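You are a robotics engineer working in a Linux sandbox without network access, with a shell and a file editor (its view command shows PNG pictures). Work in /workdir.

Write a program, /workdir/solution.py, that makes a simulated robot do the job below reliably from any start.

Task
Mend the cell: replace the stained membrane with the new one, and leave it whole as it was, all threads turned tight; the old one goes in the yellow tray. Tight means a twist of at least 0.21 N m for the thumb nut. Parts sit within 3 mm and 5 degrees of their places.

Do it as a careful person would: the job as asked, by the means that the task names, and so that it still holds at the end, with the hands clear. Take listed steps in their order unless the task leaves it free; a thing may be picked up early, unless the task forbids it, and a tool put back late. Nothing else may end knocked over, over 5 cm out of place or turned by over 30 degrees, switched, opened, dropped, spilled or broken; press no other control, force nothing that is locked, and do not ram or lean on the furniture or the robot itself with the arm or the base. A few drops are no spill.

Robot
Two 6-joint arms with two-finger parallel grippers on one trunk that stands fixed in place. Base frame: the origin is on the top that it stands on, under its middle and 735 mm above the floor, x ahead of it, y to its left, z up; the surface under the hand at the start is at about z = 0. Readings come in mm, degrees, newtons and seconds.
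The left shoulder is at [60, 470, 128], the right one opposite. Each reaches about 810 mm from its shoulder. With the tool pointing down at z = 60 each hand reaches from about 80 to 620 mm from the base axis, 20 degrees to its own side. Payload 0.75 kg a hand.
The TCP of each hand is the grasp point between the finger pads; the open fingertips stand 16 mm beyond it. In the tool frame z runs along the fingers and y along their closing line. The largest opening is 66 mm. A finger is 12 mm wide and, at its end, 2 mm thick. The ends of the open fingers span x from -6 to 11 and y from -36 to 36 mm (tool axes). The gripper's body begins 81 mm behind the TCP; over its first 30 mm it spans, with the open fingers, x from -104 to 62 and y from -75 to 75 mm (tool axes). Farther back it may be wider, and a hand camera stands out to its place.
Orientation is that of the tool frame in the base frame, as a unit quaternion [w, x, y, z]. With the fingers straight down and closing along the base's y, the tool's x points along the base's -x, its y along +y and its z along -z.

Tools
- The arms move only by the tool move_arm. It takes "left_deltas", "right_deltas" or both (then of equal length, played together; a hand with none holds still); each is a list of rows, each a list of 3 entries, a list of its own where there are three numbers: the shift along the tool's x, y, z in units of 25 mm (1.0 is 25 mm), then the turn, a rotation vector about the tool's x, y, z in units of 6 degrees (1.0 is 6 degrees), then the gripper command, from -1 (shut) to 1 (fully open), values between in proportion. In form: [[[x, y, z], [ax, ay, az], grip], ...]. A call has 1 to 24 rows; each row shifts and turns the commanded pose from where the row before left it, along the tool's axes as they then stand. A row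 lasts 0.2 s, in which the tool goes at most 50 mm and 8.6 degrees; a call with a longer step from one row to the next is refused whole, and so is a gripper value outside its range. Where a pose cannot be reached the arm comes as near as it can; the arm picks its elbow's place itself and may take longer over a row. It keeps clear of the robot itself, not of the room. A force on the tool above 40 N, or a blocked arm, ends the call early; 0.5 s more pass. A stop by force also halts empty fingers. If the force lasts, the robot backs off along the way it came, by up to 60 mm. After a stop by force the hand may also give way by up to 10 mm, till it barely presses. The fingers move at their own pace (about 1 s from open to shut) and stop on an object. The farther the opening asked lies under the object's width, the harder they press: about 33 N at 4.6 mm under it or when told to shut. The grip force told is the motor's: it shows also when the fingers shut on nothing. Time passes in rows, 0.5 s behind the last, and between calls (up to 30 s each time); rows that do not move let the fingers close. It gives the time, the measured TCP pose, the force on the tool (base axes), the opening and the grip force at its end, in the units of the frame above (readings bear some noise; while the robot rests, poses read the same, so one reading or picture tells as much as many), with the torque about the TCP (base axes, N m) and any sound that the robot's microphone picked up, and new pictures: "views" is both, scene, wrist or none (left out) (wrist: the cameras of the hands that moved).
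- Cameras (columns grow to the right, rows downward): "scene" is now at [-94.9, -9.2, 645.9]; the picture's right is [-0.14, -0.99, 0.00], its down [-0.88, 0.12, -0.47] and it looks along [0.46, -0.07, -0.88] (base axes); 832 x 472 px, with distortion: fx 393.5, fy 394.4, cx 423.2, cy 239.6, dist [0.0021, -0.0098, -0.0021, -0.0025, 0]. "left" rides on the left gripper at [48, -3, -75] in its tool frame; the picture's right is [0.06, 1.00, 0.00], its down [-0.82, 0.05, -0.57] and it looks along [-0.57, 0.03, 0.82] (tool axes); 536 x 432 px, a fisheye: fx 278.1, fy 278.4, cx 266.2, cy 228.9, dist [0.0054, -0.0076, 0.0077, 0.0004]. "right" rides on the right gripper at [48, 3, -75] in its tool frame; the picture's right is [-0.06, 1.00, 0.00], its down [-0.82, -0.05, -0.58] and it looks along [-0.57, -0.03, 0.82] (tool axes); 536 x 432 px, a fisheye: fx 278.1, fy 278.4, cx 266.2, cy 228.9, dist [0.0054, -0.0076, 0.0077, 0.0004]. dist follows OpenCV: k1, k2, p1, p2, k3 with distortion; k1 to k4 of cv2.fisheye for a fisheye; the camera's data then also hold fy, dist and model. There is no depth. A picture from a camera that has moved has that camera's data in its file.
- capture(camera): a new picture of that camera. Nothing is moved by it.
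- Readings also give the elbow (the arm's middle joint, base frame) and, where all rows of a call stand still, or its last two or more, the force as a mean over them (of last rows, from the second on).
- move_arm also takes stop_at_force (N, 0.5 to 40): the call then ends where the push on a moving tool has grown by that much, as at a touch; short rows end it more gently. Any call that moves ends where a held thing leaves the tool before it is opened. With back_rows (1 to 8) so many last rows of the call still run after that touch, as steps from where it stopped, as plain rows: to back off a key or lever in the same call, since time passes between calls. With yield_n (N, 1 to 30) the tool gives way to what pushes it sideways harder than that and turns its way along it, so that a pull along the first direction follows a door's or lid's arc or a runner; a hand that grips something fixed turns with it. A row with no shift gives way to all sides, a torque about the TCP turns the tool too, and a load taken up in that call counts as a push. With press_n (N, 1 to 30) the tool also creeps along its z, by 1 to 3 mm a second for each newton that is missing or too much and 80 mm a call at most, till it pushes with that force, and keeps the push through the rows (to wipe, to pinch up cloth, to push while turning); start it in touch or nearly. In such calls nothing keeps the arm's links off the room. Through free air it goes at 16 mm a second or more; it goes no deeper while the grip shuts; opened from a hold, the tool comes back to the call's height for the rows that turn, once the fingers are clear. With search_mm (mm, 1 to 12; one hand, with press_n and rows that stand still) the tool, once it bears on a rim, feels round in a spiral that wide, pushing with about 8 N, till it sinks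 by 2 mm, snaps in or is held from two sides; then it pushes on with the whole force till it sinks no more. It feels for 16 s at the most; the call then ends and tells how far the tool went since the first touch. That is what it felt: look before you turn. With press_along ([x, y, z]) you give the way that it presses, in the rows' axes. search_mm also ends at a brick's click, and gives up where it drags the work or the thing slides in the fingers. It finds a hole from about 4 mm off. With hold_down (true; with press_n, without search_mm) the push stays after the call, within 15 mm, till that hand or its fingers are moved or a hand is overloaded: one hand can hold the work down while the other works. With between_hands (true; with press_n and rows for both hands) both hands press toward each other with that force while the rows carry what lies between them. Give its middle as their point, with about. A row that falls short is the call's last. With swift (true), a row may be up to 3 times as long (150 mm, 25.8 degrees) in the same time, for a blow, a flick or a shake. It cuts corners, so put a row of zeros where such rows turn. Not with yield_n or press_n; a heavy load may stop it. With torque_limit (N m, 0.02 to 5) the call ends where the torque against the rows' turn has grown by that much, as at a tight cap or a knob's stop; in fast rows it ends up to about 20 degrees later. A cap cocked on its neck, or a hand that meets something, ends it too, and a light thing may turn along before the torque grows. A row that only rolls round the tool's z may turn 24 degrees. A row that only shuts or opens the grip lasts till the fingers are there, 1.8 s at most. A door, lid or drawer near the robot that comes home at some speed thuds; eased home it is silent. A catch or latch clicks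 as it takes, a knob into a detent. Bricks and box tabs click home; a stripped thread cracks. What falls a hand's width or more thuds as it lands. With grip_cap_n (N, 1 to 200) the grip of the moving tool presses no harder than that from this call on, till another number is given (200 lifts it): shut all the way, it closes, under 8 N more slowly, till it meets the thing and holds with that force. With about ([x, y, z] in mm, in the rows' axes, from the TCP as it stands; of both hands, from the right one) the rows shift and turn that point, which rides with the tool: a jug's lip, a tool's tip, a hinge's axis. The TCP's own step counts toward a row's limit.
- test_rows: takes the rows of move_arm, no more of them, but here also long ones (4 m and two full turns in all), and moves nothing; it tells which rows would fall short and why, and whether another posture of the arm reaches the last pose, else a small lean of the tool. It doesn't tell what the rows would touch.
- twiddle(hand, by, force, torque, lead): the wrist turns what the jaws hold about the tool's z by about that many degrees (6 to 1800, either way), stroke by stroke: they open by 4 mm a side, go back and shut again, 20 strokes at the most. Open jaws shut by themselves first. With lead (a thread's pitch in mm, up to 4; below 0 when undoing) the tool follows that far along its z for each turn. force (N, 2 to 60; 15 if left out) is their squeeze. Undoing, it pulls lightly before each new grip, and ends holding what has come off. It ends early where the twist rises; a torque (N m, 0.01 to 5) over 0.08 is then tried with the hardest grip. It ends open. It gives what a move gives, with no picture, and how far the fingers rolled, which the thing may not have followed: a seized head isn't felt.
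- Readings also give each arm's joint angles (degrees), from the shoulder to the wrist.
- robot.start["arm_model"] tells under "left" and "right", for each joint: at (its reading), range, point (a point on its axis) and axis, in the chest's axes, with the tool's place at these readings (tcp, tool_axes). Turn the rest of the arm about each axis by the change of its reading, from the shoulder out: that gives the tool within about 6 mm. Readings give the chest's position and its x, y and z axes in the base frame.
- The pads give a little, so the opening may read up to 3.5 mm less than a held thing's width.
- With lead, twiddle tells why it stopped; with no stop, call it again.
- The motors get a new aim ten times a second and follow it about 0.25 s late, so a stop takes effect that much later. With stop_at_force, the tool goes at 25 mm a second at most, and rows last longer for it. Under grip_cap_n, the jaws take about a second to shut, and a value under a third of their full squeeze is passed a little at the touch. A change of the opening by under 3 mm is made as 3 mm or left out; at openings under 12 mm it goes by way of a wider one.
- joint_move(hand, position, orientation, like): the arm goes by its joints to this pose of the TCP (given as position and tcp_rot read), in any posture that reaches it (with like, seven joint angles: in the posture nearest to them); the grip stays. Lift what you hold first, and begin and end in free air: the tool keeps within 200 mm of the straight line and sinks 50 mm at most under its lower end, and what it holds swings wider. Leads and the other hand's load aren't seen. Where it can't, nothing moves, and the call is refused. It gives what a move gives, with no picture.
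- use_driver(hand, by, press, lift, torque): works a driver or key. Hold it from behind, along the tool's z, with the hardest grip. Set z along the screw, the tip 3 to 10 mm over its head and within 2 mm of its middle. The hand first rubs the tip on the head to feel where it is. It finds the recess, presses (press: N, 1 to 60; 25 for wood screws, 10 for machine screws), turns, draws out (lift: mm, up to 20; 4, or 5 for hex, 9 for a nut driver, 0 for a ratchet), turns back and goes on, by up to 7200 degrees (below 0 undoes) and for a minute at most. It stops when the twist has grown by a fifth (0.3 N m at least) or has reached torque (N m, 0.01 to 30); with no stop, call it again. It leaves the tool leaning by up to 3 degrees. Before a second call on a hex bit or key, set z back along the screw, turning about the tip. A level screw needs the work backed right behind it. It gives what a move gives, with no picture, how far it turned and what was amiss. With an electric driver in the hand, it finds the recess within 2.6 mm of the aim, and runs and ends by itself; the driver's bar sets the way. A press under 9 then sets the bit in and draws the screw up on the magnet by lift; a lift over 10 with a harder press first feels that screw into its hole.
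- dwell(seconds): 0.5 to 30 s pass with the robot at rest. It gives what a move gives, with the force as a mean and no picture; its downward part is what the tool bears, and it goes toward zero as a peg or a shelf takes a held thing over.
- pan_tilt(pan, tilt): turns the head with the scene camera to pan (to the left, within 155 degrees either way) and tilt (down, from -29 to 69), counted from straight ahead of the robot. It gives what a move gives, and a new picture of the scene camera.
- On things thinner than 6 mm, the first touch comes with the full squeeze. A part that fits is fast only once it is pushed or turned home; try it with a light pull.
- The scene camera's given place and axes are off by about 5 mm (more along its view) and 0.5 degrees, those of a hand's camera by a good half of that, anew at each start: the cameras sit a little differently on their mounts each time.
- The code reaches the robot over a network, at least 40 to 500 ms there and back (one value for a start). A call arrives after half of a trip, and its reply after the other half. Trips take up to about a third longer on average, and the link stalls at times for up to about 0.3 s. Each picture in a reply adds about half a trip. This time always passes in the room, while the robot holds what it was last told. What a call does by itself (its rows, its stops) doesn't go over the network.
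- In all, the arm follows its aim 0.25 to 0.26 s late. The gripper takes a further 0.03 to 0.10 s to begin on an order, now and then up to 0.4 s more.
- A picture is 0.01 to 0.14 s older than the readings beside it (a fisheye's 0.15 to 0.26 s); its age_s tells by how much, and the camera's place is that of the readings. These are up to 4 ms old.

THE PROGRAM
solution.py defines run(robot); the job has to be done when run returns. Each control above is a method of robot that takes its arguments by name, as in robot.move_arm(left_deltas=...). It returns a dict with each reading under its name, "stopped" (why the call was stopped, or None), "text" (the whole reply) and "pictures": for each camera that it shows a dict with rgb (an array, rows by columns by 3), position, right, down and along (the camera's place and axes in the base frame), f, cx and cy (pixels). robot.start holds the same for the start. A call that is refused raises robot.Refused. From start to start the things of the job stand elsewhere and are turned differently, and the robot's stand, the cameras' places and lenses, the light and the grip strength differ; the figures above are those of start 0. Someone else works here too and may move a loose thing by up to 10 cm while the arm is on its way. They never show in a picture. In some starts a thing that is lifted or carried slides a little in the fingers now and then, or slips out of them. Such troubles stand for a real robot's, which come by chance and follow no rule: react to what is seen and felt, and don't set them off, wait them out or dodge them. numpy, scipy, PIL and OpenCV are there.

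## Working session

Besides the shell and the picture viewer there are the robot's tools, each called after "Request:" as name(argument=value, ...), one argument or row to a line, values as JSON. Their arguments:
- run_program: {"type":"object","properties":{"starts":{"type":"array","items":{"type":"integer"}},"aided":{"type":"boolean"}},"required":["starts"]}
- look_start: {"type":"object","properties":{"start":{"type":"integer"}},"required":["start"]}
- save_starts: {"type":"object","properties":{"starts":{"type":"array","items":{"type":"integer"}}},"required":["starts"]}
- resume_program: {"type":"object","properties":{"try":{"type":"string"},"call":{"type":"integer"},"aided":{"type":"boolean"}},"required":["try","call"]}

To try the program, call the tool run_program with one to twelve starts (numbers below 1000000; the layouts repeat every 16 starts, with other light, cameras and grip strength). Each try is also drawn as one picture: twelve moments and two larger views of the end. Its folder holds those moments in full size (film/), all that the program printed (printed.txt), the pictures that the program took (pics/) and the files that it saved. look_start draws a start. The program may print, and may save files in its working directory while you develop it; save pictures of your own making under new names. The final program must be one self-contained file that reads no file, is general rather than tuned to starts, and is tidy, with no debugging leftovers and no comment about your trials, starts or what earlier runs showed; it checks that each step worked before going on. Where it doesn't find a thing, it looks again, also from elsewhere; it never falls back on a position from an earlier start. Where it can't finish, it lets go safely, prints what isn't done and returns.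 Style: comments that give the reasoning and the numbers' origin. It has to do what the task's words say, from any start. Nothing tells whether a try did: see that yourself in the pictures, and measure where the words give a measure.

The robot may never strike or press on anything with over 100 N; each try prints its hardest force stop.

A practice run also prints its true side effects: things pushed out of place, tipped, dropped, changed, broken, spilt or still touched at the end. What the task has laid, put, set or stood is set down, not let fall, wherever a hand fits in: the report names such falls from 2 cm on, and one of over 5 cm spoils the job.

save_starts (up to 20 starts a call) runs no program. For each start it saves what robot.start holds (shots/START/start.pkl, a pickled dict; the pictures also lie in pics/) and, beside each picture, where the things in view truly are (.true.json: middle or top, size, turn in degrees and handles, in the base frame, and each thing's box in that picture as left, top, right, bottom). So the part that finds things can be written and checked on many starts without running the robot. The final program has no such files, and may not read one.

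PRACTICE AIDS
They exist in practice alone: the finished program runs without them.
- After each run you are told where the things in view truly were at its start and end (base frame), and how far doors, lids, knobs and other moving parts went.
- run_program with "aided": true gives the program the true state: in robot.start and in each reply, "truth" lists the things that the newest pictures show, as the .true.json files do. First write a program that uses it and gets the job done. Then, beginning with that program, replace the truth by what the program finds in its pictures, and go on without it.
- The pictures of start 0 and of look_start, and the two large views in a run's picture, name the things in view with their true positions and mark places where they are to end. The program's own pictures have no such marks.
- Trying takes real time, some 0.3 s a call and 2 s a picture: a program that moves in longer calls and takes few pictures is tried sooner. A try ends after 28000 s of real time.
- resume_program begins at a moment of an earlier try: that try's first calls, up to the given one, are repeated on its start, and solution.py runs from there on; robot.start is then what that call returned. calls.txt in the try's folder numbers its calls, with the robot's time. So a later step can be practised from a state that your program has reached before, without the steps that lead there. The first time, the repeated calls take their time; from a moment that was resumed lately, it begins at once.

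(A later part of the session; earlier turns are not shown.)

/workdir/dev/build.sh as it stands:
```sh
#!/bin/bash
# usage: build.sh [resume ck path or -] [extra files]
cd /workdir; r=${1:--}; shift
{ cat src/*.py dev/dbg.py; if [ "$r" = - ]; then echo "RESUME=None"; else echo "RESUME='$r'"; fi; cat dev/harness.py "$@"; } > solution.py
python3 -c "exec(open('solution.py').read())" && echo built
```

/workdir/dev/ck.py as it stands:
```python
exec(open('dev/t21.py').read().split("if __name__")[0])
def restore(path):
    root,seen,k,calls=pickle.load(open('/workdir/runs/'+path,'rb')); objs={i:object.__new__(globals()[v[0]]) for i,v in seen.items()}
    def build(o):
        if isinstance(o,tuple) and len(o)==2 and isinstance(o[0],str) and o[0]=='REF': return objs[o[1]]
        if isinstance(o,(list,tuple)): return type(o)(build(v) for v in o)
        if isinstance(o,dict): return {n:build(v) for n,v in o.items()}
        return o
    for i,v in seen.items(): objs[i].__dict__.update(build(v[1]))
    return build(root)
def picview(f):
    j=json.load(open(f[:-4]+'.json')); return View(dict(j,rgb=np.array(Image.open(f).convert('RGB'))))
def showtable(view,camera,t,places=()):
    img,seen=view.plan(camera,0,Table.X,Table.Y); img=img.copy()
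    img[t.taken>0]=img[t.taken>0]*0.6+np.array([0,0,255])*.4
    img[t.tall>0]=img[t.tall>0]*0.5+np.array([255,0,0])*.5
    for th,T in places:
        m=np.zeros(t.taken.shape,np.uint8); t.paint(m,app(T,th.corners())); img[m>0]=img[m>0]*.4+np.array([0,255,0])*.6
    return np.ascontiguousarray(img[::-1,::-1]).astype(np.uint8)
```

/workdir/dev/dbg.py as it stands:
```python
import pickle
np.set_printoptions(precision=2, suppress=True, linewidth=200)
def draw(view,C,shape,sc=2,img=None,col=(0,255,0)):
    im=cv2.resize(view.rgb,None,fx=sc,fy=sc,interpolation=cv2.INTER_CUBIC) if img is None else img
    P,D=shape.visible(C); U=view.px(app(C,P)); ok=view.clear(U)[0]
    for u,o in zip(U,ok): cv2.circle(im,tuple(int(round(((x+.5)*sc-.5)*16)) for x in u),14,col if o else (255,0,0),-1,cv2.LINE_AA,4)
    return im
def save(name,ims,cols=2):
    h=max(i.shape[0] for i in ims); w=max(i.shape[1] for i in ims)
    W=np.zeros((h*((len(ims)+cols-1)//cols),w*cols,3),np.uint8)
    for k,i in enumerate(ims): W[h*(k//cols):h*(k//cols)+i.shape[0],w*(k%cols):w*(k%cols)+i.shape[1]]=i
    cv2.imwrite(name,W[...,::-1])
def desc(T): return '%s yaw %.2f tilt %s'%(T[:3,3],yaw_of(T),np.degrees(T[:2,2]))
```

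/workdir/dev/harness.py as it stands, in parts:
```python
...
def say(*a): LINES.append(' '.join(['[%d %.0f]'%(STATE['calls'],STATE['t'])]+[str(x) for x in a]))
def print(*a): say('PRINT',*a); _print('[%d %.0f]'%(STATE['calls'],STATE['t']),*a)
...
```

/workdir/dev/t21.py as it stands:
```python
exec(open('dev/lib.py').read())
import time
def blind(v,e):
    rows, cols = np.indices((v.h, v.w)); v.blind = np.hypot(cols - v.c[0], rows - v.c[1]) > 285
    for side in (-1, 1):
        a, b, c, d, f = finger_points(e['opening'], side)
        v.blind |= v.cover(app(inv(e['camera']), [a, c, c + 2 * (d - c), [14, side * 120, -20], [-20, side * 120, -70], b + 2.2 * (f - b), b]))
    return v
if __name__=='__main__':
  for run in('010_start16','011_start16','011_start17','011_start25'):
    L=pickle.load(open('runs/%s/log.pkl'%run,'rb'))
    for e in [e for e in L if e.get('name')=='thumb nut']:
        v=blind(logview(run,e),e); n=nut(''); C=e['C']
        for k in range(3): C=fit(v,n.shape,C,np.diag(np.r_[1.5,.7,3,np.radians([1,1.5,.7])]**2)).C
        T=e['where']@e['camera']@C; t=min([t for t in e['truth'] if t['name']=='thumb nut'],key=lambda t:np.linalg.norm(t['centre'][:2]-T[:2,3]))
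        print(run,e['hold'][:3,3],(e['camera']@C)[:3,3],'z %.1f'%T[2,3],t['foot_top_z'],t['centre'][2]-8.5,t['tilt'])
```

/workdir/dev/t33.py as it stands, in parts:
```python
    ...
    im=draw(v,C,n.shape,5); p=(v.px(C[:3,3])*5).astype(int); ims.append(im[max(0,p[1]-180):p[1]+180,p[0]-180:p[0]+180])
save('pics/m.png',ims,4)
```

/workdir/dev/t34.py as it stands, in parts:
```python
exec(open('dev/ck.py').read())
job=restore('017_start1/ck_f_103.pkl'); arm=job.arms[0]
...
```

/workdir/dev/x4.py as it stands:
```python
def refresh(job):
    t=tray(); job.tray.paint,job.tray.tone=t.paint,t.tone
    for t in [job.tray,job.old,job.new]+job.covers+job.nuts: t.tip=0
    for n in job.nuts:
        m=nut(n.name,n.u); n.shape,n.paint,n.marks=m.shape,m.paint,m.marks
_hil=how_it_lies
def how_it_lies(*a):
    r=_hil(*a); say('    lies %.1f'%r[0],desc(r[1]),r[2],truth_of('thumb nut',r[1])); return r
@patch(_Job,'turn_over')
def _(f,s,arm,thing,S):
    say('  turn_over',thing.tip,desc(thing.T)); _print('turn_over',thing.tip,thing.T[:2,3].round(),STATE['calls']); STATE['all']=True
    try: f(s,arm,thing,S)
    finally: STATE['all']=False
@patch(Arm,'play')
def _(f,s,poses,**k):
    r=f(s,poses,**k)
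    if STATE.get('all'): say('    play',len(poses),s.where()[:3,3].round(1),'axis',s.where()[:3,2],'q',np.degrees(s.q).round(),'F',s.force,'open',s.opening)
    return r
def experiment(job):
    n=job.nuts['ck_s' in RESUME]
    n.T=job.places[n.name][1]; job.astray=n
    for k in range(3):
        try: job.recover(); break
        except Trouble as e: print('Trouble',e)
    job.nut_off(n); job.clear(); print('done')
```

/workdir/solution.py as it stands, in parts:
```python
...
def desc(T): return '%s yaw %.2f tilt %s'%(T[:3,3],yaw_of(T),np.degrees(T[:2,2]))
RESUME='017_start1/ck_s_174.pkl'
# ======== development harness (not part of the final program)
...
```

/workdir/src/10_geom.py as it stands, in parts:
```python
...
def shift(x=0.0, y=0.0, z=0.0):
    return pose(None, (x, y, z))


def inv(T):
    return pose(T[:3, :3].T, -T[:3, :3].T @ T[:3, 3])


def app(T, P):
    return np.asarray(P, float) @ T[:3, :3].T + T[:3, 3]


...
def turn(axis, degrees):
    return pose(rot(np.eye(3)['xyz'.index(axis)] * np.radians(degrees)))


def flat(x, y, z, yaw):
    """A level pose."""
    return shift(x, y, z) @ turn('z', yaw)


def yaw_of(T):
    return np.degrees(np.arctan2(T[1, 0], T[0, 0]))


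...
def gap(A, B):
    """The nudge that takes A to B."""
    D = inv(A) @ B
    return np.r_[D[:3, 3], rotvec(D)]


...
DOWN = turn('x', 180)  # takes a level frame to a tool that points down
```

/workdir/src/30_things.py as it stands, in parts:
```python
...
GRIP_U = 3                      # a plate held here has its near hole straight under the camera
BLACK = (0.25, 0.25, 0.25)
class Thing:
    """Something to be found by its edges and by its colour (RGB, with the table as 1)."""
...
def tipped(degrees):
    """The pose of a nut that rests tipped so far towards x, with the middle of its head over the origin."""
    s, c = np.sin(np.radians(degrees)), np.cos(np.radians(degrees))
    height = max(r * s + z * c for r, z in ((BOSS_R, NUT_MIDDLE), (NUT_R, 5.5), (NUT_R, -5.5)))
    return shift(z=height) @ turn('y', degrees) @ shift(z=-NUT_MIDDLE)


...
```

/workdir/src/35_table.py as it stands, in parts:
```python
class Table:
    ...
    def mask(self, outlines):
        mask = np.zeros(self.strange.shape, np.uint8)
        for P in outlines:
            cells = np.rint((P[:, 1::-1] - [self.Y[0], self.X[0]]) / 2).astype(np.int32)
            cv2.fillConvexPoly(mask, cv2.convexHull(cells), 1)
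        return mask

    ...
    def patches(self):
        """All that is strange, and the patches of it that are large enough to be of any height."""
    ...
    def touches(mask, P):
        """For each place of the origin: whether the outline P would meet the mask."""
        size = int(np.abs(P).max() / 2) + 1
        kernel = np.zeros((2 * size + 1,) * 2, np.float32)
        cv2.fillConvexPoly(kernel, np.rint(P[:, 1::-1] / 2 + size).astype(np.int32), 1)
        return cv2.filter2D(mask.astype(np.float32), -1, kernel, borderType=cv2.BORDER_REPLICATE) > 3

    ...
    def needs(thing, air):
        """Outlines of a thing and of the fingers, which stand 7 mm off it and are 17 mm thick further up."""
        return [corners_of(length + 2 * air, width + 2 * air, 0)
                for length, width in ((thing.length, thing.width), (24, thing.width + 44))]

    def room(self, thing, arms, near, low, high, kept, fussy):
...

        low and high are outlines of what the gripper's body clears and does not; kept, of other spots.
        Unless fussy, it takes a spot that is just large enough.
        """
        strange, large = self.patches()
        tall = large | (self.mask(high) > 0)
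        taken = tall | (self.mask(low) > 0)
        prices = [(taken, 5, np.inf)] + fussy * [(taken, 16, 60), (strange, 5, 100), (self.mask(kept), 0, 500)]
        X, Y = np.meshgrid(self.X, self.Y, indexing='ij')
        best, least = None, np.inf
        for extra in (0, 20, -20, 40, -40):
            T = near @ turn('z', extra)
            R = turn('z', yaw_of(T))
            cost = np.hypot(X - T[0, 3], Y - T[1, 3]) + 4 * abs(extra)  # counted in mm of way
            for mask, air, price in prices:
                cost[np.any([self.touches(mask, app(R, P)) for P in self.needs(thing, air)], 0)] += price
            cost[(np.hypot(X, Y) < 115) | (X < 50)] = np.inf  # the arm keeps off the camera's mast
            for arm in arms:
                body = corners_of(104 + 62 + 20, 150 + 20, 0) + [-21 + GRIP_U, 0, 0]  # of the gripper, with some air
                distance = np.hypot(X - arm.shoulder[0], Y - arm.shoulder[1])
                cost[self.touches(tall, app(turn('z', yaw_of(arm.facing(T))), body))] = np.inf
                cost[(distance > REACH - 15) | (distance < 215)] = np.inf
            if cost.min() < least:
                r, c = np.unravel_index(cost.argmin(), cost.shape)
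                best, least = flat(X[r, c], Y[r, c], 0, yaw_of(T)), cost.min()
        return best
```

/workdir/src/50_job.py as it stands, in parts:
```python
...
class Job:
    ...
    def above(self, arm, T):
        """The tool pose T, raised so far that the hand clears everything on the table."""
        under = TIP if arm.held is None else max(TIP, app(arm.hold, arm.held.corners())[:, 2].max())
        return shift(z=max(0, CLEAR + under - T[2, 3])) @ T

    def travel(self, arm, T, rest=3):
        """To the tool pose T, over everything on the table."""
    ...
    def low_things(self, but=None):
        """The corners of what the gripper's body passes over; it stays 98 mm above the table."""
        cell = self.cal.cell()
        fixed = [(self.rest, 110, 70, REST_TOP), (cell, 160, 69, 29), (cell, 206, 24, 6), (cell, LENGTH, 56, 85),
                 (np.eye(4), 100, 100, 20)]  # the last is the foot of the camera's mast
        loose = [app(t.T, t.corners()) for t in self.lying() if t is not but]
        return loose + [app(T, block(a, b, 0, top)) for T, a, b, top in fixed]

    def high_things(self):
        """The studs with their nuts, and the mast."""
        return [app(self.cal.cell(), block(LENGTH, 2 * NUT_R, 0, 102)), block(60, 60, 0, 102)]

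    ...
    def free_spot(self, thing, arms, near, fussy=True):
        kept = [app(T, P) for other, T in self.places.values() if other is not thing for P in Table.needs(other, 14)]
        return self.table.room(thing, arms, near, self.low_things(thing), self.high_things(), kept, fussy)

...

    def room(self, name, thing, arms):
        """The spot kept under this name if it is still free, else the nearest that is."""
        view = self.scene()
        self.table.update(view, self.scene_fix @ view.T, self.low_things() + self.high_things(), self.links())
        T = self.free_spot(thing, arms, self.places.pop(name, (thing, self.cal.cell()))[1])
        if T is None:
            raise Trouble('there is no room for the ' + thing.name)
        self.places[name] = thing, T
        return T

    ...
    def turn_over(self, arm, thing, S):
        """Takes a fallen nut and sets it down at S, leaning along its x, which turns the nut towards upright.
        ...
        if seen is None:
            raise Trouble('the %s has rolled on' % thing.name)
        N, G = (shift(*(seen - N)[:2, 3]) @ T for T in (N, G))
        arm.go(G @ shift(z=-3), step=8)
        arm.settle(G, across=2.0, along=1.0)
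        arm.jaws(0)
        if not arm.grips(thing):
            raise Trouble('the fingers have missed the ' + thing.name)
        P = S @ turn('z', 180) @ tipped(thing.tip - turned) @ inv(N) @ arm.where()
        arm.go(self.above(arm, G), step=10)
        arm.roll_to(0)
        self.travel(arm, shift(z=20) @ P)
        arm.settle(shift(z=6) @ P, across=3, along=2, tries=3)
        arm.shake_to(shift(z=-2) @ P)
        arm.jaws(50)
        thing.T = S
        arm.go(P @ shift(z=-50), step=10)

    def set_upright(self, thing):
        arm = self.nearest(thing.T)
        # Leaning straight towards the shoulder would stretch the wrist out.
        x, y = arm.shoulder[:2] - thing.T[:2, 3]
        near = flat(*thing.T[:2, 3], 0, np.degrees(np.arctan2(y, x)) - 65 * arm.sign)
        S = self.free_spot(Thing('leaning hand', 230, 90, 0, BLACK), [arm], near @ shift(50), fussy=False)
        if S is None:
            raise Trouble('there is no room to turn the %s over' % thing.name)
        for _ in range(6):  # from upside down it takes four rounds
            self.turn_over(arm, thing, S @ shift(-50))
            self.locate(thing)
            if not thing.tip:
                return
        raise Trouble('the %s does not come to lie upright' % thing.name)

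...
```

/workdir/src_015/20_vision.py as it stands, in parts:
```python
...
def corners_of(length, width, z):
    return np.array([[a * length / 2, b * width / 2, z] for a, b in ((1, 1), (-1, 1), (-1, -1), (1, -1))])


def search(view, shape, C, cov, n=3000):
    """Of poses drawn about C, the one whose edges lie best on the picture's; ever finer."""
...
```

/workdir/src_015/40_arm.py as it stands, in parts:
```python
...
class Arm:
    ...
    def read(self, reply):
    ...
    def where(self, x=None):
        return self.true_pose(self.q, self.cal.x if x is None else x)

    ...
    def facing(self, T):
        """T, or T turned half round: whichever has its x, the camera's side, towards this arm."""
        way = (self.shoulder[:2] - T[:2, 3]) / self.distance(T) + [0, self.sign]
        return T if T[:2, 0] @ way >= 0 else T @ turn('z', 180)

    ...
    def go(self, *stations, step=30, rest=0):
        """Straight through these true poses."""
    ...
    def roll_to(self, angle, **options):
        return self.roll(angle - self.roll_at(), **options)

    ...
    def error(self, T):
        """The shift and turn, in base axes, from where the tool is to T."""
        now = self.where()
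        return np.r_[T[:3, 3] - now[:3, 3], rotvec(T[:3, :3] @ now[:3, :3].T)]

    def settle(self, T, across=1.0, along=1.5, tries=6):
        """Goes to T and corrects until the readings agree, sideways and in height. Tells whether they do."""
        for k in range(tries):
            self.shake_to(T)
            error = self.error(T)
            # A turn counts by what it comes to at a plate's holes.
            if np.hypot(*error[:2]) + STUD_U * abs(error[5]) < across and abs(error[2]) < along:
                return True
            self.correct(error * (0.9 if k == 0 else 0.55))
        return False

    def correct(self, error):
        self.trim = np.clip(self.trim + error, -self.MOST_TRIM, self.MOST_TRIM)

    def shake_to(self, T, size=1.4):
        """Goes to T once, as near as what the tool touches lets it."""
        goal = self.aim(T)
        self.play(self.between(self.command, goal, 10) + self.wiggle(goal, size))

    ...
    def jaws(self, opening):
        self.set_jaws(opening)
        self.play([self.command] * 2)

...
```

```bash
cd /workdir; cut -c1-200 runs/019_start1/log.txt | head -12; cat > dev/t35.py <<'EOF'
exec(open('dev/ck.py').read())
import itertools
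ims=[]
for ck in ['017_start1/ck_s_174.pkl']+sorted(f[14:] for f in glob.glob('/workdir/runs/015_*/ck_14.pkl')):
    job=restore(ck); row=[]
    for L,W in ((230,90),(170,70),(130,60)):
        n=0
        for arm in job.arms:
          for p in ((100,150),(250,150),(100,0)):
            p=np.array(p)*[1,arm.sign]; x,y=arm.shoulder[:2]-p
            near=flat(*p,0,np.degrees(np.arctan2(y,x))-65*arm.sign)
            S=job.free_spot(Thing('h',L,W,0,BLACK),[arm],near@shift(50),False)
            n+=S is not None
        row.append(n)
    print(ck,row)
    t=job.table; st,large=t.patches(); im=np.full(st.shape+(3,),255,np.uint8); im[st]=(200,200,200); im[t.mask(job.low_things())>0]=(0,0,255); im[large|(t.mask(job.high_things())>0)]=(255,0,0); ims.append(np.ascontiguousarray(im[::-1,::-1]))
save('pics/m.png',ims[:12],3)
EOF
python3 dev/t35.py
```

```text
[174 0] RECOVER after 
[175 356]   jaws 48.3 -> 48.9 0.1 at [  68.8 -163.5  119.1] F [-0.6 -0.7  0.4] Mz 0.03
[178 359]     lies 20.8 [  69.56 -107.88    0.  ] yaw 0.02 tilt [0. 0.] 180 true [68.0, -107.0] z0.0 yaw 84.0 tilt 180
[178 359]     lies 20.6 [  69.55 -108.21    0.  ] yaw 0.03 tilt [0. 0.] 180 true [68.0, -107.0] z0.0 yaw 84.0 tilt 180
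[178 359]     lies 5.5 [-30.57 -16.2    0.  ] yaw 70.63 tilt [0. 0.] 46 true [68.0, -107.0] z0.0 yaw 84.0 tilt 180
[178 359]     lies 2.7 [-16.25 -19.54   0.  ] yaw 83.21 tilt [0. 0.] 46 true [68.0, -107.0] z0.0 yaw 84.0 tilt 180
[178 359] PRINT Trouble there is no room to turn the second thumb nut over
[178 359] RECOVER after 
[179 367]   jaws 66 -> 65.7 0.0 at [  69.6 -172.4  155.6] F [-1.7 -1.2 -2.8] Mz -0.05
[182 371]     lies 21.0 [  69.89 -108.55    0.  ] yaw 0.02 tilt [0. 0.] 180 true [68.0, -107.0] z0.0 yaw 84.0 tilt 180
[182 371]     lies 5.1 [20.24 -0.59  0.  ] yaw 90.42 tilt [0. 0.] 46 true [68.0, -107.0] z0.0 yaw 84.0 tilt 180
[182 371]     lies 4.2 [22.94  7.9   0.  ] yaw 122.74 tilt [0. 0.] 46 true [68.0, -107.0] z0.0 yaw 84.0 tilt 180
017_start1/ck_s_174.pkl [3, 6, 6]
015_start10/ck_14.pkl [6, 6, 6]
015_start11/ck_14.pkl [3, 6, 6]
015_start12/ck_14.pkl [6, 6, 6]
015_start13/ck_14.pkl [6, 6, 6]
015_start14/ck_14.pkl [6, 6, 6]
015_start2/ck_14.pkl [6, 6, 6]
015_start3/ck_14.pkl [6, 6, 6]
015_start5/ck_14.pkl [4, 6, 6]
015_start6/ck_14.pkl [6, 6, 6]
015_start7/ck_14.pkl [4, 6, 6]
015_start8/ck_14.pkl [6, 6, 6]
```

View /workdir/pics/m.png

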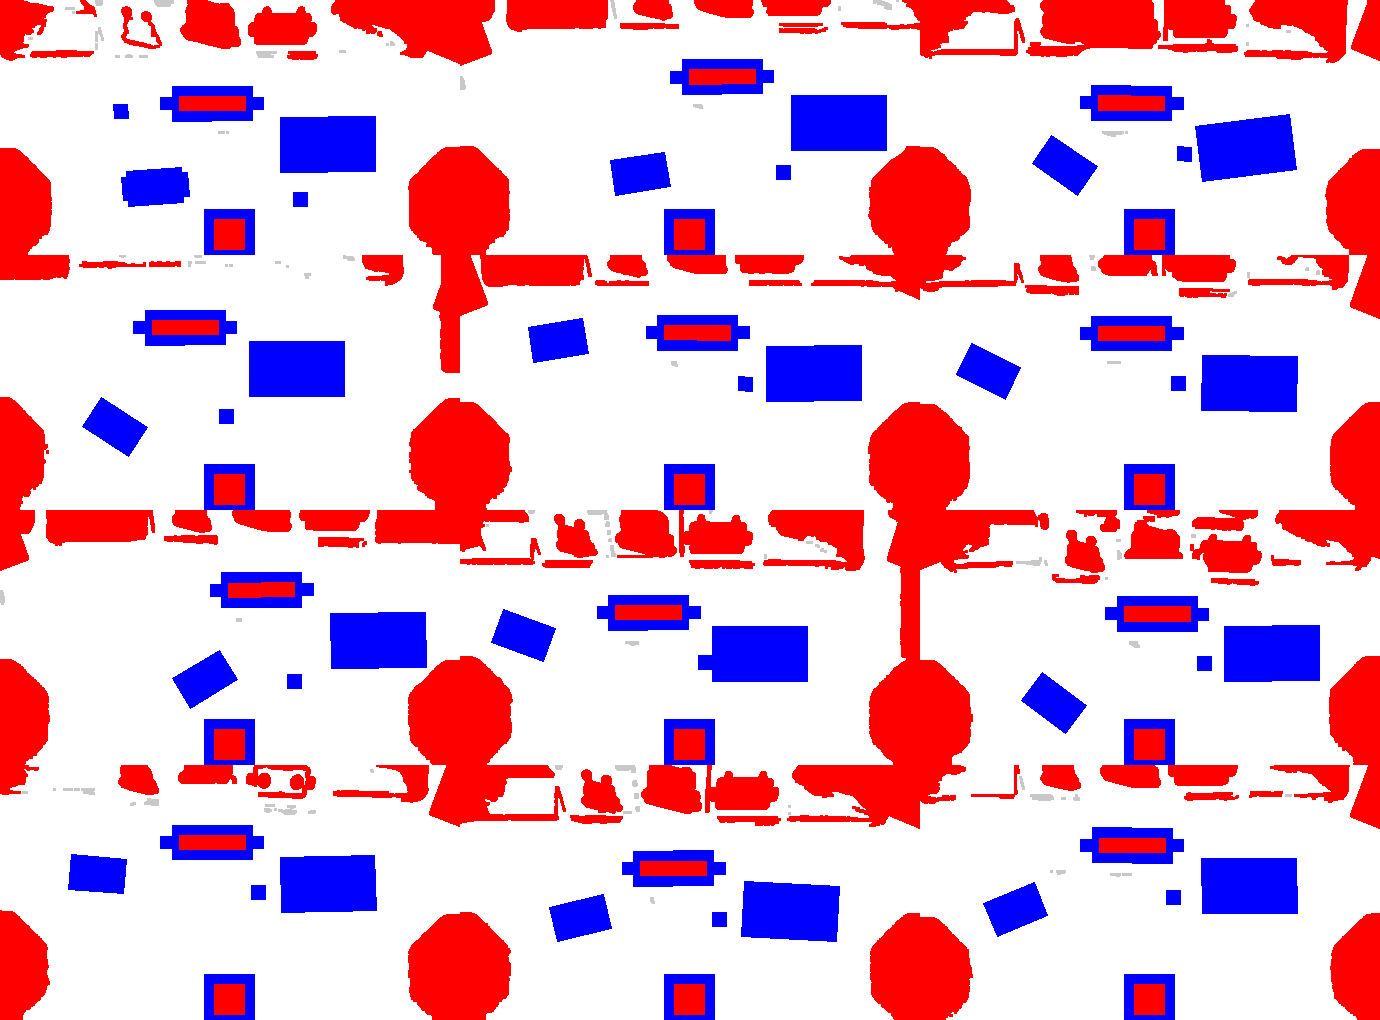

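```bash
cd /workdir; sed -i "s/Thing('leaning hand', 230, 90, 0, BLACK), \[arm\], near @ shift(50)/Thing('leaning hand', 170, 70, 0, BLACK), [arm], near @ shift(55)/; s/S @ shift(-50))/S @ shift(-55))/" src/50_job.py; grep -n "shift(55)\|shift(-55)" src/50_job.py; dev/build.sh 017_start1/ck_s_174.pkl dev/x4.py
```

```text
707:        S = self.free_spot(Thing('leaning hand', 170, 70, 0, BLACK), [arm], near @ shift(55), fussy=False)
711:            self.turn_over(arm, thing, S @ shift(-55))
built
```

Request:
resume_program(
  try="017_start1",
  call=174,
  aided=true,
)

```text
start 1: the program ran to its end; ended at 553 s after 85 calls; force stops 0; side effects: none; picture: runs/020_start1/film.png
truly, at the start (base frame, mm): new membrane middle [93.0, 150.0, 21.0], turned -86.0 degrees; seal frame middle [260.0, 35.0, 51.0], turned -90.0 degrees; feed spacer middle [260.0, 35.0, 57.0], turned -90.0 degrees; cover block middle [260.0, 35.0, 69.0], turned -90.0 degrees; clamp plate middle [260.0, 35.0, 81.0], turned -90.0 degrees; thumb nut middle [260.0, 87.0, 93.0], turned -90.0 degrees; thumb nut middle [260.0, -17.0, 93.0], turned -90.0 degrees; stained membrane middle [260.0, 35.0, 45.0], turned -90.0 degrees; yellow tray inside top [180.0, -200.0, 4.0], turned -90.0 degrees; cell leaflet middle [454.0, 35.0, 133.0], turned -90.0 degrees; tray middle [180.0, -200.0, 14.0], turned -90.0 degrees; membrane rest middle [93.0, 150.0, 9.0], turned -86.0 degrees; model leaflet middle [570.0, -291.0, 133.0], turned 0.0 degrees; box leaflet middle [570.0, 361.0, 133.0], turned -180.0 degrees; oxygen stem middle [332.0, -500.0, 53.0], turned 90.0 degrees; oxygen stem middle [395.0, -500.0, 53.0], turned 90.0 degrees
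truly, at the end (base frame, mm): new membrane middle [93.0, 150.0, 21.0], turned -86.0 degrees; seal frame middle [260.0, 35.0, 51.0], turned -90.0 degrees; feed spacer middle [260.0, 35.0, 57.0], turned -90.0 degrees; cover block middle [260.0, 35.0, 69.0], turned -90.0 degrees; clamp plate middle [260.0, 35.0, 81.0], turned -90.0 degrees; thumb nut middle [236.0, 216.0, 14.0], turned -113.0 degrees; thumb nut middle [26.0, -98.0, 9.0], turned 72.0 degrees; stained membrane middle [260.0, 35.0, 45.0], turned -90.0 degrees; yellow tray inside top [180.0, -200.0, 4.0], turned -90.0 degrees; tray middle [180.0, -200.0, 14.0], turned -90.0 degrees; membrane rest middle [93.0, 150.0, 9.0], turned -86.0 degrees; desiccant pot middle [250.0, 570.0, 10.0], turned 175.0 degrees; brown sample box right front ear middle [406.0, 514.0, 2.0], turned to -0.0 degrees (shut 90.0, open 0.0); box leaflet middle [570.0, 361.0, 133.0], turned -180.0 degrees; brown sample box inner wall middle [353.0, 620.0, 2.0], turned to 0.0 degrees (shut 90.0, open 0.0); cell leaflet middle [454.0, 35.0, 133.0], turned -90.0 degrees
truly, parts that move: brown sample box right front ear turns from 90 (shut) to 0 (open) degrees: -0 at the start, -0 to -0 on the way, -0 at the end; brown sample box inner wall turns from 90 (shut) to 0 (open) degrees: 0 at the start, 0 to 0 on the way, 0 at the end; brown sample box wall top turns from 90 (shut) to 0 (open) degrees: -0 at the start, -0 to -0 on the way, -0 at the end
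turn_over 180 [  70. -108.] 178
turn_over 180 [ 28. -99.] 195
[207 432] Trouble the fingers have missed the second thumb nut
turn_over 180 [  29. -100.] 212
[223 465] Trouble the fingers have missed the second thumb nut
turn_over 180 [ 28. -99.] 226
[237 493] Trouble the fingers have missed the second thumb nut
EXC etch(thing)
  File "solution.py", line 1303, in fetch
    take(arm, thing)
    ~~~~^^^^^^^^^^^^
  File "solution.py", line 1275, in take_from_table
    self.shut_on(arm, thing)
    ~~~~~~~~~~~~^^^^^^^^^^^^
  File "solution.py", line 1225, in shut_on
    raise Trouble('the fingers do not get down beside the ' + thing.name)
<run_path>.Trouble: the fingers do not get down beside the second thumb nut
```

```bash
cd /workdir; d=$(ls -d runs/* | tail -1); echo $d; grep -v "lies [0-9]\.\|lies -" $d/log.txt | cut -c1-170 | head -120
```

```text
runs/020_start1
[174 0] RECOVER after 
[175 356]   jaws 48.3 -> 48.9 0.0 at [  69.  -163.4  119.3] F [ 0.  -0.2  0.2] Mz 0.01
[178 359]     lies 21.8 [  69.58 -108.21    0.  ] yaw 0.02 tilt [0. 0.] 180 true [68.0, -107.0] z0.0 yaw 84.0 tilt 180
[178 359]     lies 21.3 [  69.57 -108.55    0.  ] yaw 0.03 tilt [0. 0.] 180 true [68.0, -107.0] z0.0 yaw 84.0 tilt 180
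[178 359]     lies 21.7 [  69.52 -108.35    0.  ] yaw 0.02 tilt [0. 0.] 180 true [68.0, -107.0] z0.0 yaw 84.0 tilt 180
[178 359]   turn_over 180 [  69.58 -108.21    0.  ] yaw 90.19 tilt [0. 0.]
[179 367]     play 1 [  69.2 -172.   155.5] axis [ 0.    0.02 -1.  ] q [ 88. -11. 116.   1.  74.  -0.] F [-0.2 -1.6 -2.7] open 49.8
[179 367]   roll 2 -> -0.4 at [  69.2 -172.   155.5] F [-0.2 -1.6 -2.7] Mz 0.13 open 49.8
[180 370]     play 11 [  68.4 -107.8   60.3] axis [ 0.   -0.01 -1.  ] q [ 88.   9. 112.   1.  59. -25.] F [0.4 1.  3.3] open 49.8
[181 370]   look thing OK q 0.65 n 72 chi 1 [ 1.7 -0.1 -2. ] [-0.5 -1.9 -0. ] [  70.3 -109.6   18.9]
[182 373]     play 6 [  69.  -109.4   17.8] axis [ 0.   -0.01 -1.  ] q [ 88.  13. 116.   1.  51. -26.] F [-0.6  1.6  4. ] open 49.8
[183 376]     play 12 [  69.1 -107.2   17.1] axis [ 0. -0. -1.] q [ 88.  14. 115.   1.  51. -25.] F [-1.1  4.9 -0.8] open 49.8
[183 376]   settle True 1 err [-0.   0.4  0.4] [0.2 0.2 0.2] trim [-3.1 -0.1  2.1] [ 0.1  0.7 -0.1]
[184 377]     play 2 [  69.1 -107.2   17.2] axis [ 0. -0. -1.] q [ 88.  14. 115.   1.  51. -25.] F [0.3 2.5 1.4] open 26.4
[184 377]   jaws 0 -> 26.4 32.8 at [  69.1 -107.2   17.2] F [0.3 2.5 1.4] Mz -0.06
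[185 380]     play 13 [  68.9 -106.9  131.2] axis [ 0.  0. -1.] q [ 88.   3. 105.   1.  72. -25.] F [ 1.7  0.6 -5.4] open 26.4
[186 382]     play 2 [  68.7 -106.6  133.4] axis [ 0.    0.01 -1.  ] q [ 88.   3. 105.   1.  72.  -1.] F [ 1.7  2.7 -3.7] open 26.4
[186 382]   roll 25 -> -0.5 at [  68.7 -106.6  133.4] F [ 1.7  2.7 -3.7] Mz 0.08 open 26.4
[187 384] TEXT right hand out of reach, approached as far as the arm can: row 10 (row 10: the arm would meet the robot's body; short by 26.0 mm and 0.0 degrees)
[187 384]     play 16 [ 31.3 -97.9 127.5] axis [ 0.01 -0.01 -1.  ] q [ 94.   5. 103.   1.  72. -18.] F [2.2 8.8 0. ] open 26.4
[188 385] TEXT right hand out of reach, approached as far as the arm can: row 1 (row 1: the arm would meet the robot's body; short by 8.0 mm and 1.0 degrees)
[188 385]     play 12 [ 31.2 -98.  127.5] axis [ 0.01 -0.01 -1.  ] q [ 94.   5. 103.   1.  72. -18.] F [1.3 5.7 0.5] open 26.4
[189 386] TEXT right hand out of reach, approached as far as the arm can: row 1 (row 1: the arm would meet the robot's body; short by 8.0 mm and 0.0 degrees)
[189 386]     play 13 [ 31.2 -98.  127.5] axis [ 0.01 -0.01 -1.  ] q [ 94.   5. 103.   1.  72. -18.] F [2.5 5.  1.1] open 26.4
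[190 387] TEXT right hand out of reach, approached as far as the arm can: row 2 (row 2: the arm would meet the robot's body; short by 8.0 mm and 1.0 degrees)
[190 387]     play 12 [ 31.1 -98.  127.6] axis [ 0.01 -0.   -1.  ] q [ 94.   5. 103.   1.  72. -18.] F [ 2.7  5.2 -0.6] open 26.4
[190 387]   settle False 3 err [  -0.2    2.9 -104.4] [0.  0.6 0.7] trim [ -3.6   5.6 -14. ] [0.3 1.8 1.3]
[191 388] TEXT right hand out of reach, approached as far as the arm can: row 1 (row 1: the arm would meet the robot's body; short by 9.0 mm and 0.0 degrees)
[191 388]     play 12 [ 31.1 -98.  127.6] axis [ 0.01 -0.   -1.  ] q [ 94.   5. 103.   1.  72. -18.] F [1.6 5.  0.4] open 26.4
[192 391]     play 2 [ 31.1 -98.8 127.7] axis [ 0.01 -0.01 -1.  ] q [ 94.   5. 103.   1.  72. -18.] F [-0.4 -3.3 -1.3] open 50.4
[192 391]   jaws 50 -> 50.4 0.0 at [ 31.1 -98.8 127.7] F [-0.4 -3.3 -1.3] Mz 0.01
[193 392]     play 5 [  28.4 -105.6  166.4] axis [ 0.01 -0.03 -1.  ] q [ 95.   3.  98.   1.  80. -18.] F [ 0.   0.  -4.2] open 50.4
[195 394]     lies 25.1 [ 27.84 -99.16   0.  ] yaw -0.02 tilt [0. 0.] 180 true [26.0, -98.0] z0.0 yaw 72.0 tilt 180
[195 394]   turn_over 180 [ 27.84 -99.16   0.  ] yaw -66.52 tilt [0. 0.]
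[196 402]     play 1 [  36.2 -133.9  261.5] axis [ 0.  0. -1.] q [94. -5. 89.  1. 95. -0.] F [-0.7  3.  -1.2] open 50.1
[196 402]   roll 20 -> -0.5 at [  36.2 -133.9  261.5] F [-0.7  3.  -1.2] Mz 0.12 open 50.1
[198 408]     play 27 [  41.2 -140.   157.8] axis [-0.22  0.52 -0.83] q [ 83. -22. 132.  26.  41. 136.] F [3.1 6.2 2. ] open 50.1
[199 408]   look thing OK q 0.76 n 71 chi 1 [-1.1 -0.6  2.7] [0.1 1.8 0. ] [ 27.8 -99.5  15. ]
[200 411]     play 6 [  29.  -119.2  127.4] axis [-0.22  0.52 -0.82] q [ 86. -15. 133.  29.  33. 134.] F [-0.4  1.4  4. ] open 50.1
[201 414]     play 13 [  27.1 -112.4  128. ] axis [-0.22  0.54 -0.81] q [ 87. -14. 133.  30.  32. 132.] F [-2.1 -2.7 -0.4] open 50.1
[202 417]     play 12 [  31.5 -113.4  126.8] axis [-0.22  0.52 -0.82] q [ 86. -14. 132.  30.  33. 132.] F [-0.1 -1.8 -2.4] open 50.1
[203 420]     play 12 [  32.8 -112.7  128. ] axis [-0.22  0.52 -0.82] q [ 85. -14. 132.  30.  33. 131.] F [ 0.2 -0.9 -1.1] open 50.1
[204 424]     play 12 [  32.3 -112.6  127.4] axis [-0.22  0.53 -0.82] q [ 86. -14. 132.  30.  33. 132.] F [ 0.8 -0.7 -1.8] open 50.1
[205 427]     play 12 [  31.9 -110.7  128.1] axis [-0.22  0.53 -0.82] q [ 86. -14. 132.  31.  33. 131.] F [-0.7  2.1  0. ] open 50.1
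[206 430]     play 12 [  31.4 -110.9  127.6] axis [-0.23  0.53 -0.82] q [ 86. -13. 132.  31.  33. 131.] F [ 0.5  1.9 -0.7] open 50.1
[206 430]   settle False 6 err [   0.1    2.9 -113.9] [-0.   0.1 -0. ] trim [ -0.9   6.  -14. ] [-0.3  2.   1.4]
[207 432]     play 2 [  31.1 -111.4  127.4] axis [-0.23  0.53 -0.82] q [ 86. -13. 132.  31.  33. 131.] F [ 0.6 -0.4 -0.9] open 0.0
[207 432]   jaws 0 -> 0.0 23.3 at [  31.1 -111.4  127.4] F [ 0.6 -0.4 -0.9] Mz -0.1
[207 432] PRINT Trouble the fingers have missed the second thumb nut
[207 432] RECOVER after 
[210 439]   roll -155 -> 1.0 at [  22.4 -123.6  351.2] F [-0.6 -3.5 -4.7] Mz -0.11 open 66.0
[212 442]     lies 24.9 [ 28.56 -99.95   0.  ] yaw -0.01 tilt [0. 0.] 180 true [26.0, -98.0] z0.0 yaw 72.0 tilt 180
[212 442]   turn_over 180 [ 28.56 -99.95   0.  ] yaw -66.52 tilt [0. 0.]
[213 449]     play 1 [  34.  -136.   256.6] axis [ 0.   -0.02 -1.  ] q [94. -4. 90.  1. 96. -1.] F [ 0.6 -2.3 -0.8] open 50.1
[213 449]   roll 19 -> -1.2 at [  34.  -136.   256.6] F [ 0.6 -2.3 -0.8] Mz 0.1 open 50.1
[214 454]     play 20 [  21.9 -105.7  174.9] axis [-0.   -0.01 -1.  ] q [ 95.   2.  98.   2.  80. -25.] F [-0.5  1.6  3.7] open 50.1
[215 454]   look thing OK q 0.80 n 73 chi 0 [-1.  -0.4  0.3] [ 0.2 -1.2  0. ] [ 28.4 -99.   16.7]
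[216 457] TEXT right hand out of reach, approached as far as the arm can: row 6 (row 6: the arm would meet the robot's body; short by 7.0 mm and 0.0 degrees)
[216 457]     play 6 [  25.6 -104.7  140.8] axis [-0. -0. -1.] q [ 95.   3. 103.   2.  74. -25.] F [ 0.  -0.6  4.8] open 50.1
[217 458] TEXT right hand out of reach, approached as far as the arm can: row 1 (row 1: the arm would meet the robot's body; short by 7.0 mm and 1.0 degrees)
[217 458]     play 12 [  25.9 -104.9  140.5] axis [-0.   -0.01 -1.  ] q [ 95.   3. 103.   2.  74. -26.] F [ 1.6 -1.2  3.9] open 50.1
[218 459] TEXT right hand out of reach, approached as far as the arm can: row 2 (row 2: the arm would meet the robot's body; short by 7.0 mm and 1.0 degrees)
[218 459]     play 12 [  26.2 -105.1  139.2] axis [-0. -0. -1.] q [ 95.   3. 103.   2.  74. -25.] F [-0.3  0.8  3.6] open 50.1
[219 460] TEXT right hand out of reach, approached as far as the arm can: row 2 (row 2: the arm would meet the robot's body; short by 6.0 mm and 1.0 degrees)
[219 460]     play 12 [  26.4 -104.8  138.8] axis [-0. -0. -1.] q [ 95.   3. 103.   2.  74. -26.] F [0.7 1.  4.9] open 50.1
[220 461] TEXT right hand out of reach, approached as far as the arm can: row 2 (row 2: the arm would meet the robot's body; short by 7.0 mm and 1.0 degrees)
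[220 461]     play 12 [  28.  -105.4  137.5] axis [ 0.01 -0.   -1.  ] q [ 95.   3. 103.   1.  73. -25.] F [0.9 1.8 4. ] open 50.1
[221 462] TEXT right hand out of reach, approached as far as the arm can: row 2 (row 2: the arm would meet the robot's body; short by 8.0 mm and 1.0 degrees)
[221 462]     play 12 [  28.  -105.5  137.3] axis [ 0.01 -0.   -1.  ] q [ 95.   3. 104.   1.  73. -25.] F [0.4 0.3 2.3] open 50.1
[222 463] TEXT right hand out of reach, approached as far as the arm can: row 2 (row 2: the arm would meet the robot's body; short by 8.0 mm and 1.0 degrees)
[222 463]     play 12 [  26.9 -105.5  137. ] axis [ 0.   -0.01 -1.  ] q [ 95.   4. 103.   1.  73. -25.] F [ 0.4 -3.4  1.7] open 50.1
[222 463]   settle False 6 err [  -0.     9.1 -119.5] [0.3 0.1 0.4] trim [ -0.5   6.  -14. ] [0.6 2.  1.5]
[223 465]     play 2 [  27.1 -105.5  136.8] axis [ 0.   -0.01 -1.  ] q [ 95.   4. 103.   1.  73. -25.] F [ 1.  -2.6  1.5] open 0.0
[223 465]   jaws 0 -> 0.0 25.4 at [  27.1 -105.5  136.8] F [ 1.  -2.6  1.5] Mz 0.04
[223 465] PRINT Trouble the fingers have missed the second thumb nut
[223 465] RECOVER after 
[226 471]     lies 26.5 [ 27.98 -99.41   0.  ] yaw -0.02 tilt [0. 0.] 180 true [26.0, -98.0] z0.0 yaw 72.0 tilt 180
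[226 471]   turn_over 180 [ 27.98 -99.41   0.  ] yaw 119.86 tilt [0. 0.]
[227 478]     play 2 [  39.1 -136.2  265.6] axis [-0.   -0.01 -1.  ] q [93. -4. 88.  2. 97. -0.] F [-0.7  6.5  2.1] open 50.1
[227 478]   roll 27 -> -0.4 at [  39.1 -136.2  265.6] F [-0.7  6.5  2.1] Mz 0.16 open 50.1
[228 482]     play 20 [  23.6 -111.   173.5] axis [-0.01 -0.01 -1.  ] q [ 95.   1.  99.   2.  80. -25.] F [-1.1  1.9  3.6] open 50.1
[229 482]   look thing OK q 0.76 n 73 chi 0 [-0.1 -0.3  0.3] [-0.3 -1.3  0. ] [ 28.2 -99.2  16.7]
[230 485]     play 6 [  28.  -112.6  133.6] axis [-0.01 -0.01 -1.  ] q [ 94.   3. 105.   2.  73. -26.] F [-0.7  0.9  4.1] open 50.1
[231 486] TEXT right hand out of reach, approached as far as the arm can: row 2 (row 2: the arm would meet the robot's body; short by 4.0 mm and 1.0 degrees)
[231 486]     play 12 [  27.9 -110.3  133. ] axis [-0.   -0.02 -1.  ] q [ 94.   3. 105.   2.  73. -25.] F [ 1.6 -7.5 -1.1] open 50.1
[232 487] TEXT right hand out of reach, approached as far as the arm can: row 2 (row 2: the arm would meet the robot's body; short by 8.0 mm and 1.0 degrees)
[232 487]     play 12 [  26.4 -107.4  132.8] axis [-0. -0. -1.] q [ 95.   3. 105.   2.  72. -25.] F [ 0.  -1.4  1.4] open 50.1
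[233 488] TEXT right hand out of reach, approached as far as the arm can: row 2 (row 2: the arm would meet the robot's body; short by 8.0 mm and 1.0 degrees)
[233 488]     play 12 [  26.4 -107.4  132.8] axis [-0. -0. -1.] q [ 95.   3. 105.   2.  72. -25.] F [ 0.6 -0.9  0.6] open 50.1
[234 489] TEXT right hand out of reach, approached as far as the arm can: row 2 (row 2: the arm would meet the robot's body; short by 7.0 mm and 1.0 degrees)
[234 489]     play 12 [  25.7 -106.5  132.9] axis [ 0.  0. -1.] q [ 95.   3. 105.   1.  72. -25.] F [ 0.9 -0.3  1.2] open 50.1
[235 490] TEXT right hand out of reach, approached as far as the arm can: row 2 (row 2: the arm would meet the robot's body; short by 6.0 mm and 1.0 degrees)
[235 490]     play 12 [  25.6 -106.6  132.9] axis [ 0.  0. -1.] q [ 95.   3. 105.   1.  72. -25.] F [ 0.6 -1.2  0.8] open 50.1
[236 491] TEXT right hand out of reach, approached as far as the arm can: row 2 (row 2: the arm would meet the robot's body; short by 8.0 mm and 1.0 degrees)
[236 491]     play 12 [  24.7 -108.2  133. ] axis [ 0. -0. -1.] q [ 95.   3. 105.   1.  72. -25.] F [ 0.5 -5.3 -0.6] open 50.1
[236 491]   settle False 6 err [   1.9   11.6 -115.5] [ 0.2  0.  -0.1] trim [  0.8   6.  -14. ] [1.4 1.8 1.7]
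[237 493]     play 2 [  24.9 -108.2  133.1] axis [ 0. -0. -1.] q [ 95.   3. 105.   1.  72. -25.] F [ 0.5 -5.2 -0.5] open 0.0
[237 493]   jaws 0 -> 0.0 25.7 at [  24.9 -108.2  133.1] F [ 0.5 -5.2 -0.5] Mz 0.1
[237 493] PRINT Trouble the fingers have missed the second thumb nut
[239 495]   spot second thumb nut 0.80 (0.13) [ 28.7 -99.6  -3.3] yaw 0.0 z 0 true [26.0, -98.0] z0.0 yaw 72.0 tilt 180
[239 495]   look thing OK q 0.84 n 46 chi 0 [-0.7  0.1 -0.3] [-0. -0.  0.] [  28.8 -100.2   -0.1]
[243 509]   settle False 3 err [   0.3   10.4 -114.2] [0. 0. 0.] trim [  2.1   6.  -14. ] [1.8 1.8 2. ]
[247 520]   spot second thumb nut 0.63 (0.15) [  28.8 -100.3   -3.3] yaw 0.0 z 0 true [26.0, -98.0] z0.0 yaw 72.0 tilt 180
[247 520]   look thing OK q 0.67 n 52 chi 0 [-1.5  0.1 -0.4] [ 0.  -0.1  0. ] [  29.3 -101.5   -0.1]
[249 527]   look thing OK q 0.74 n 51 chi 1 [ 1.5  0.  -0.3] [ 0. -0. -0.] [  28.6 -100.3   -0.1]
[251 529]   look thing OK q 0.65 n 51 chi 1 [ 0.1  0.  -0.5] [-0. -0. -0.] [  28.5 -100.2   -0.2]
[259 553]   settle False 7 err [  -0.5    9.3 -116.3] [-0.2  0.2  0. ] trim [  0.5   6.  -14. ] [1.4 2.  1.8]
[259 553] EXC Traceback (most recent call last):
  File "solution.py", line 1844, in run
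    if 'experiment' in globals(): return experiment(job)
                                         ~~~~~~~~~~^^^^^
  File "solution.py", line 1896, in experiment
    job.nut_off(n); job.clear(); print('done')
    ~~~~~~~~~~~^^^
  File "solution.py", line 1474, in nut_off
    arm = self.fetch(thing)
  File "solution.py", line 1303, in fetch
    take(arm, thing)
    ~~~~^^^^^^^^^^^^
  File "solution.py", line 1275, in take_from_table
```

```bash
cd /workdir; python3 - <<'EOF'
p='src/35_table.py'; s=open(p).read()
old=s[s.index("        return [corners_of(length + 2 * air"):s.index("    def room(")]
new='''        parts = [(thing.length, thing.width, 0), (24, thing.width + 44, 0)]
        if thing.tip:  # the hand that turns it over leans low over this much
            parts.append((170, 70, 55))
        return [corners_of(length + 2 * air, width + 2 * air, 0) + [u, 0, 0] for length, width, u in parts]

'''
s=s.replace(old,new)
s=s.replace('''        X, Y = np.meshgrid(self.X, self.Y, indexing='ij')
        best, least = None, np.inf
''','''        X, Y = np.meshgrid(self.X, self.Y, indexing='ij')
        # The gripper's body, with 10 mm of air.
        body = corners_of(104 + 62 + 20, 150 + 20, 0) + [70 if thing.tip else GRIP_U - 21, 0, 0]
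        best, least = None, np.inf
''')
s=s.replace('''                body = corners_of(104 + 62 + 20, 150 + 20, 0) + [-21 + GRIP_U, 0, 0]  # of the gripper, with some air
''','')
s=s.replace("cost[self.touches(tall, app(turn('z', yaw_of(arm.facing(T))), body))] = np.inf","cost[self.touches(tall, app(R if thing.tip else turn('z', yaw_of(arm.facing(T))), body))] = np.inf")
open(p,'w').write(s)

p='src/40_arm.py'; s=open(p).read()
s=s.replace('''        for k in range(tries):
            self.shake_to(T)
''','''        trim = self.trim
        for k in range(tries):
            self.shake_to(T)
''')
s=s.replace('''            self.correct(error * (0.9 if k == 0 else 0.55))
        return False
''','''            self.correct(error * (0.9 if k == 0 else 0.55))
        if np.abs(error[:3]).max() > 4:  # it is held up, which says nothing about the sag
            self.trim = trim
        return False
''')
open(p,'w').write(s)

p='src/50_job.py'; s=open(p).read()
s=s.replace("S = self.free_spot(Thing('leaning hand', 170, 70, 0, BLACK), [arm], near @ shift(55), fussy=False)","S = self.free_spot(thing, [arm], near, fussy=False)")
s=s.replace("self.turn_over(arm, thing, S @ shift(-55))","self.turn_over(arm, thing, S)")
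old=s[s.index("        P = S @ turn('z', 180) @ tipped(thing.tip - turned)"):s.index("    def set_upright")]
new='''        grip = inv(N) @ arm.where()
        # If it does not get down there, it goes back.
        for thing.T, tip in ((S @ turn('z', 180), thing.tip - turned), (thing.T, thing.tip)):
            P = thing.T @ tipped(tip) @ grip
            arm.go(self.above(arm, arm.where()), step=10)
            arm.roll_to(0)
            self.travel(arm, shift(z=20) @ P)
            arm.settle(shift(z=6) @ P, across=3, along=2, tries=3)
            arm.shake_to(shift(z=-2) @ P)
            if arm.error(P)[2] > -6:
                break
        arm.jaws(50)
        arm.go(P @ shift(z=-50), step=10)

'''
s=s.replace(old,new)
s=s.replace('''        for thing.T, tip in ((S @ turn('z', 180), thing.tip - turned), (thing.T, thing.tip)):
            P = thing.T @ tipped(tip) @ grip
''','''        for T, tip in ((S @ turn('z', 180), thing.tip - turned), (thing.T, thing.tip)):
            thing.T, P = T, T @ tipped(tip) @ grip
''')
open(p,'w').write(s)
EOF
cat > dev/t35.py <<'EOF'
exec(open('dev/ck.py').read())
for ck in ['017_start1/ck_s_174.pkl']+sorted(f[14:] for f in glob.glob('/workdir/runs/015_*/ck_14.pkl')):
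    job=restore(ck); row=[]
    for t in [job.tray,job.old,job.new]+job.covers+job.nuts: t.tip=0
    for arm,n in zip(job.arms,job.nuts):
          n.tip=180
          for p in ((100,150),(250,150),(100,10)):
            p=np.array(p)*[1,arm.sign]; x,y=arm.shoulder[:2]-p
            near=flat(*p,0,np.degrees(np.arctan2(y,x))-65*arm.sign)
            S=job.free_spot(n,[arm],near,False)
            if S is None: row.append(None)
            else:
                x,y=arm.shoulder[:2]-S[:2,3]; row.append('%d,%d phi%d'%(*S[:2,3],(np.degrees(np.arctan2(y,x))-yaw_of(S))*arm.sign))
          n.tip=0
    print(ck[:11],row)
EOF
python3 dev/t35.py; dev/build.sh 017_start1/ck_s_174.pkl dev/x4.py
```

```text
017_start1/ ['178,156 phi78', '222,168 phi62', '178,158 phi80', '130,48 phi25', '286,-196 phi33', None]
015_start10 ['78,194 phi61', '250,150 phi65', '116,-24 phi66', '100,-94 phi63', '152,-62 phi47', '114,-16 phi66']
015_start11 ['54,224 phi56', '198,240 phi65', '50,226 phi57', '114,46 phi23', '58,-174 phi13', '114,48 phi25']
015_start12 ['120,116 phi67', '218,168 phi61', '104,52 phi66', '66,-200 phi59', '348,-128 phi74', '100,68 phi64']
015_start13 ['100,150 phi65', '202,76 phi54', '114,16 phi66', '108,-44 phi64', '148,-12 phi45', '114,-16 phi66']
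015_start14 ['100,150 phi65', '232,156 phi63', '114,16 phi66', '114,16 phi64', '150,38 phi44', '114,16 phi66']
015_start2/ ['100,150 phi65', '244,150 phi64', '198,74 phi79', '100,-94 phi63', '148,-62 phi46', '104,-50 phi66']
015_start3/ ['100,154 phi65', '142,142 phi48', '66,96 phi60', '60,-160 phi17', '70,-176 phi16', '50,-144 phi18']
015_start5/ ['134,120 phi69', '212,174 phi61', '98,62 phi65', '78,-116 phi100', '138,0 phi23', '118,0 phi27']
015_start6/ ['84,144 phi62', '174,70 phi50', '114,16 phi66', '58,-156 phi37', '64,-150 phi35', '116,4 phi66']
015_start7/ ['70,98 phi79', '252,170 phi26', '72,96 phi81', '114,44 phi23', '140,46 phi23', '116,46 phi26']
015_start8/ ['116,112 phi66', '250,166 phi66', '110,34 phi66', '52,-150 phi36', '58,-150 phi33', '110,34 phi65']
built
```

```bash
cd /workdir; cat > dev/x5.py <<'EOF'
import re
def refresh(job): pass
def experiment(job):
    arm=job.arms[1]; arm.go(flat(200,-150,160,-90)@DOWN,rest=2)
    for z in (18,):
      for ang in (-110,-90,-60,-30,0,30):
        out=[]
        for yaw in (-225,-180,-135,-90,-45,0,45,90):
            poses=[arm.command,flat(200,-150,160,(yaw-90)/2)@DOWN]+[flat(*(r*np.array([np.cos(np.radians(ang)),np.sin(np.radians(ang))])),z,yaw)@DOWN for r in range(200,50,-10)]
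            rows=[[list(gap(a,b)[:3]/25),list(np.degrees(gap(a,b)[3:])/6),1.0] for a,b in zip(poses,poses[1:])]
            t=job.robot.test_rows(right_deltas=rows)['text']; say(ang,yaw,t[:400].replace('\n',' | '))
            m=re.search(r"row (\d+)[^;]*body",t); out.append(220-10*int(m.group(1)) if m else 0)
        _print(z,ang,out)
EOF
dev/build.sh 017_start1/ck_s_174.pkl dev/x5.py
```

```text
built
```

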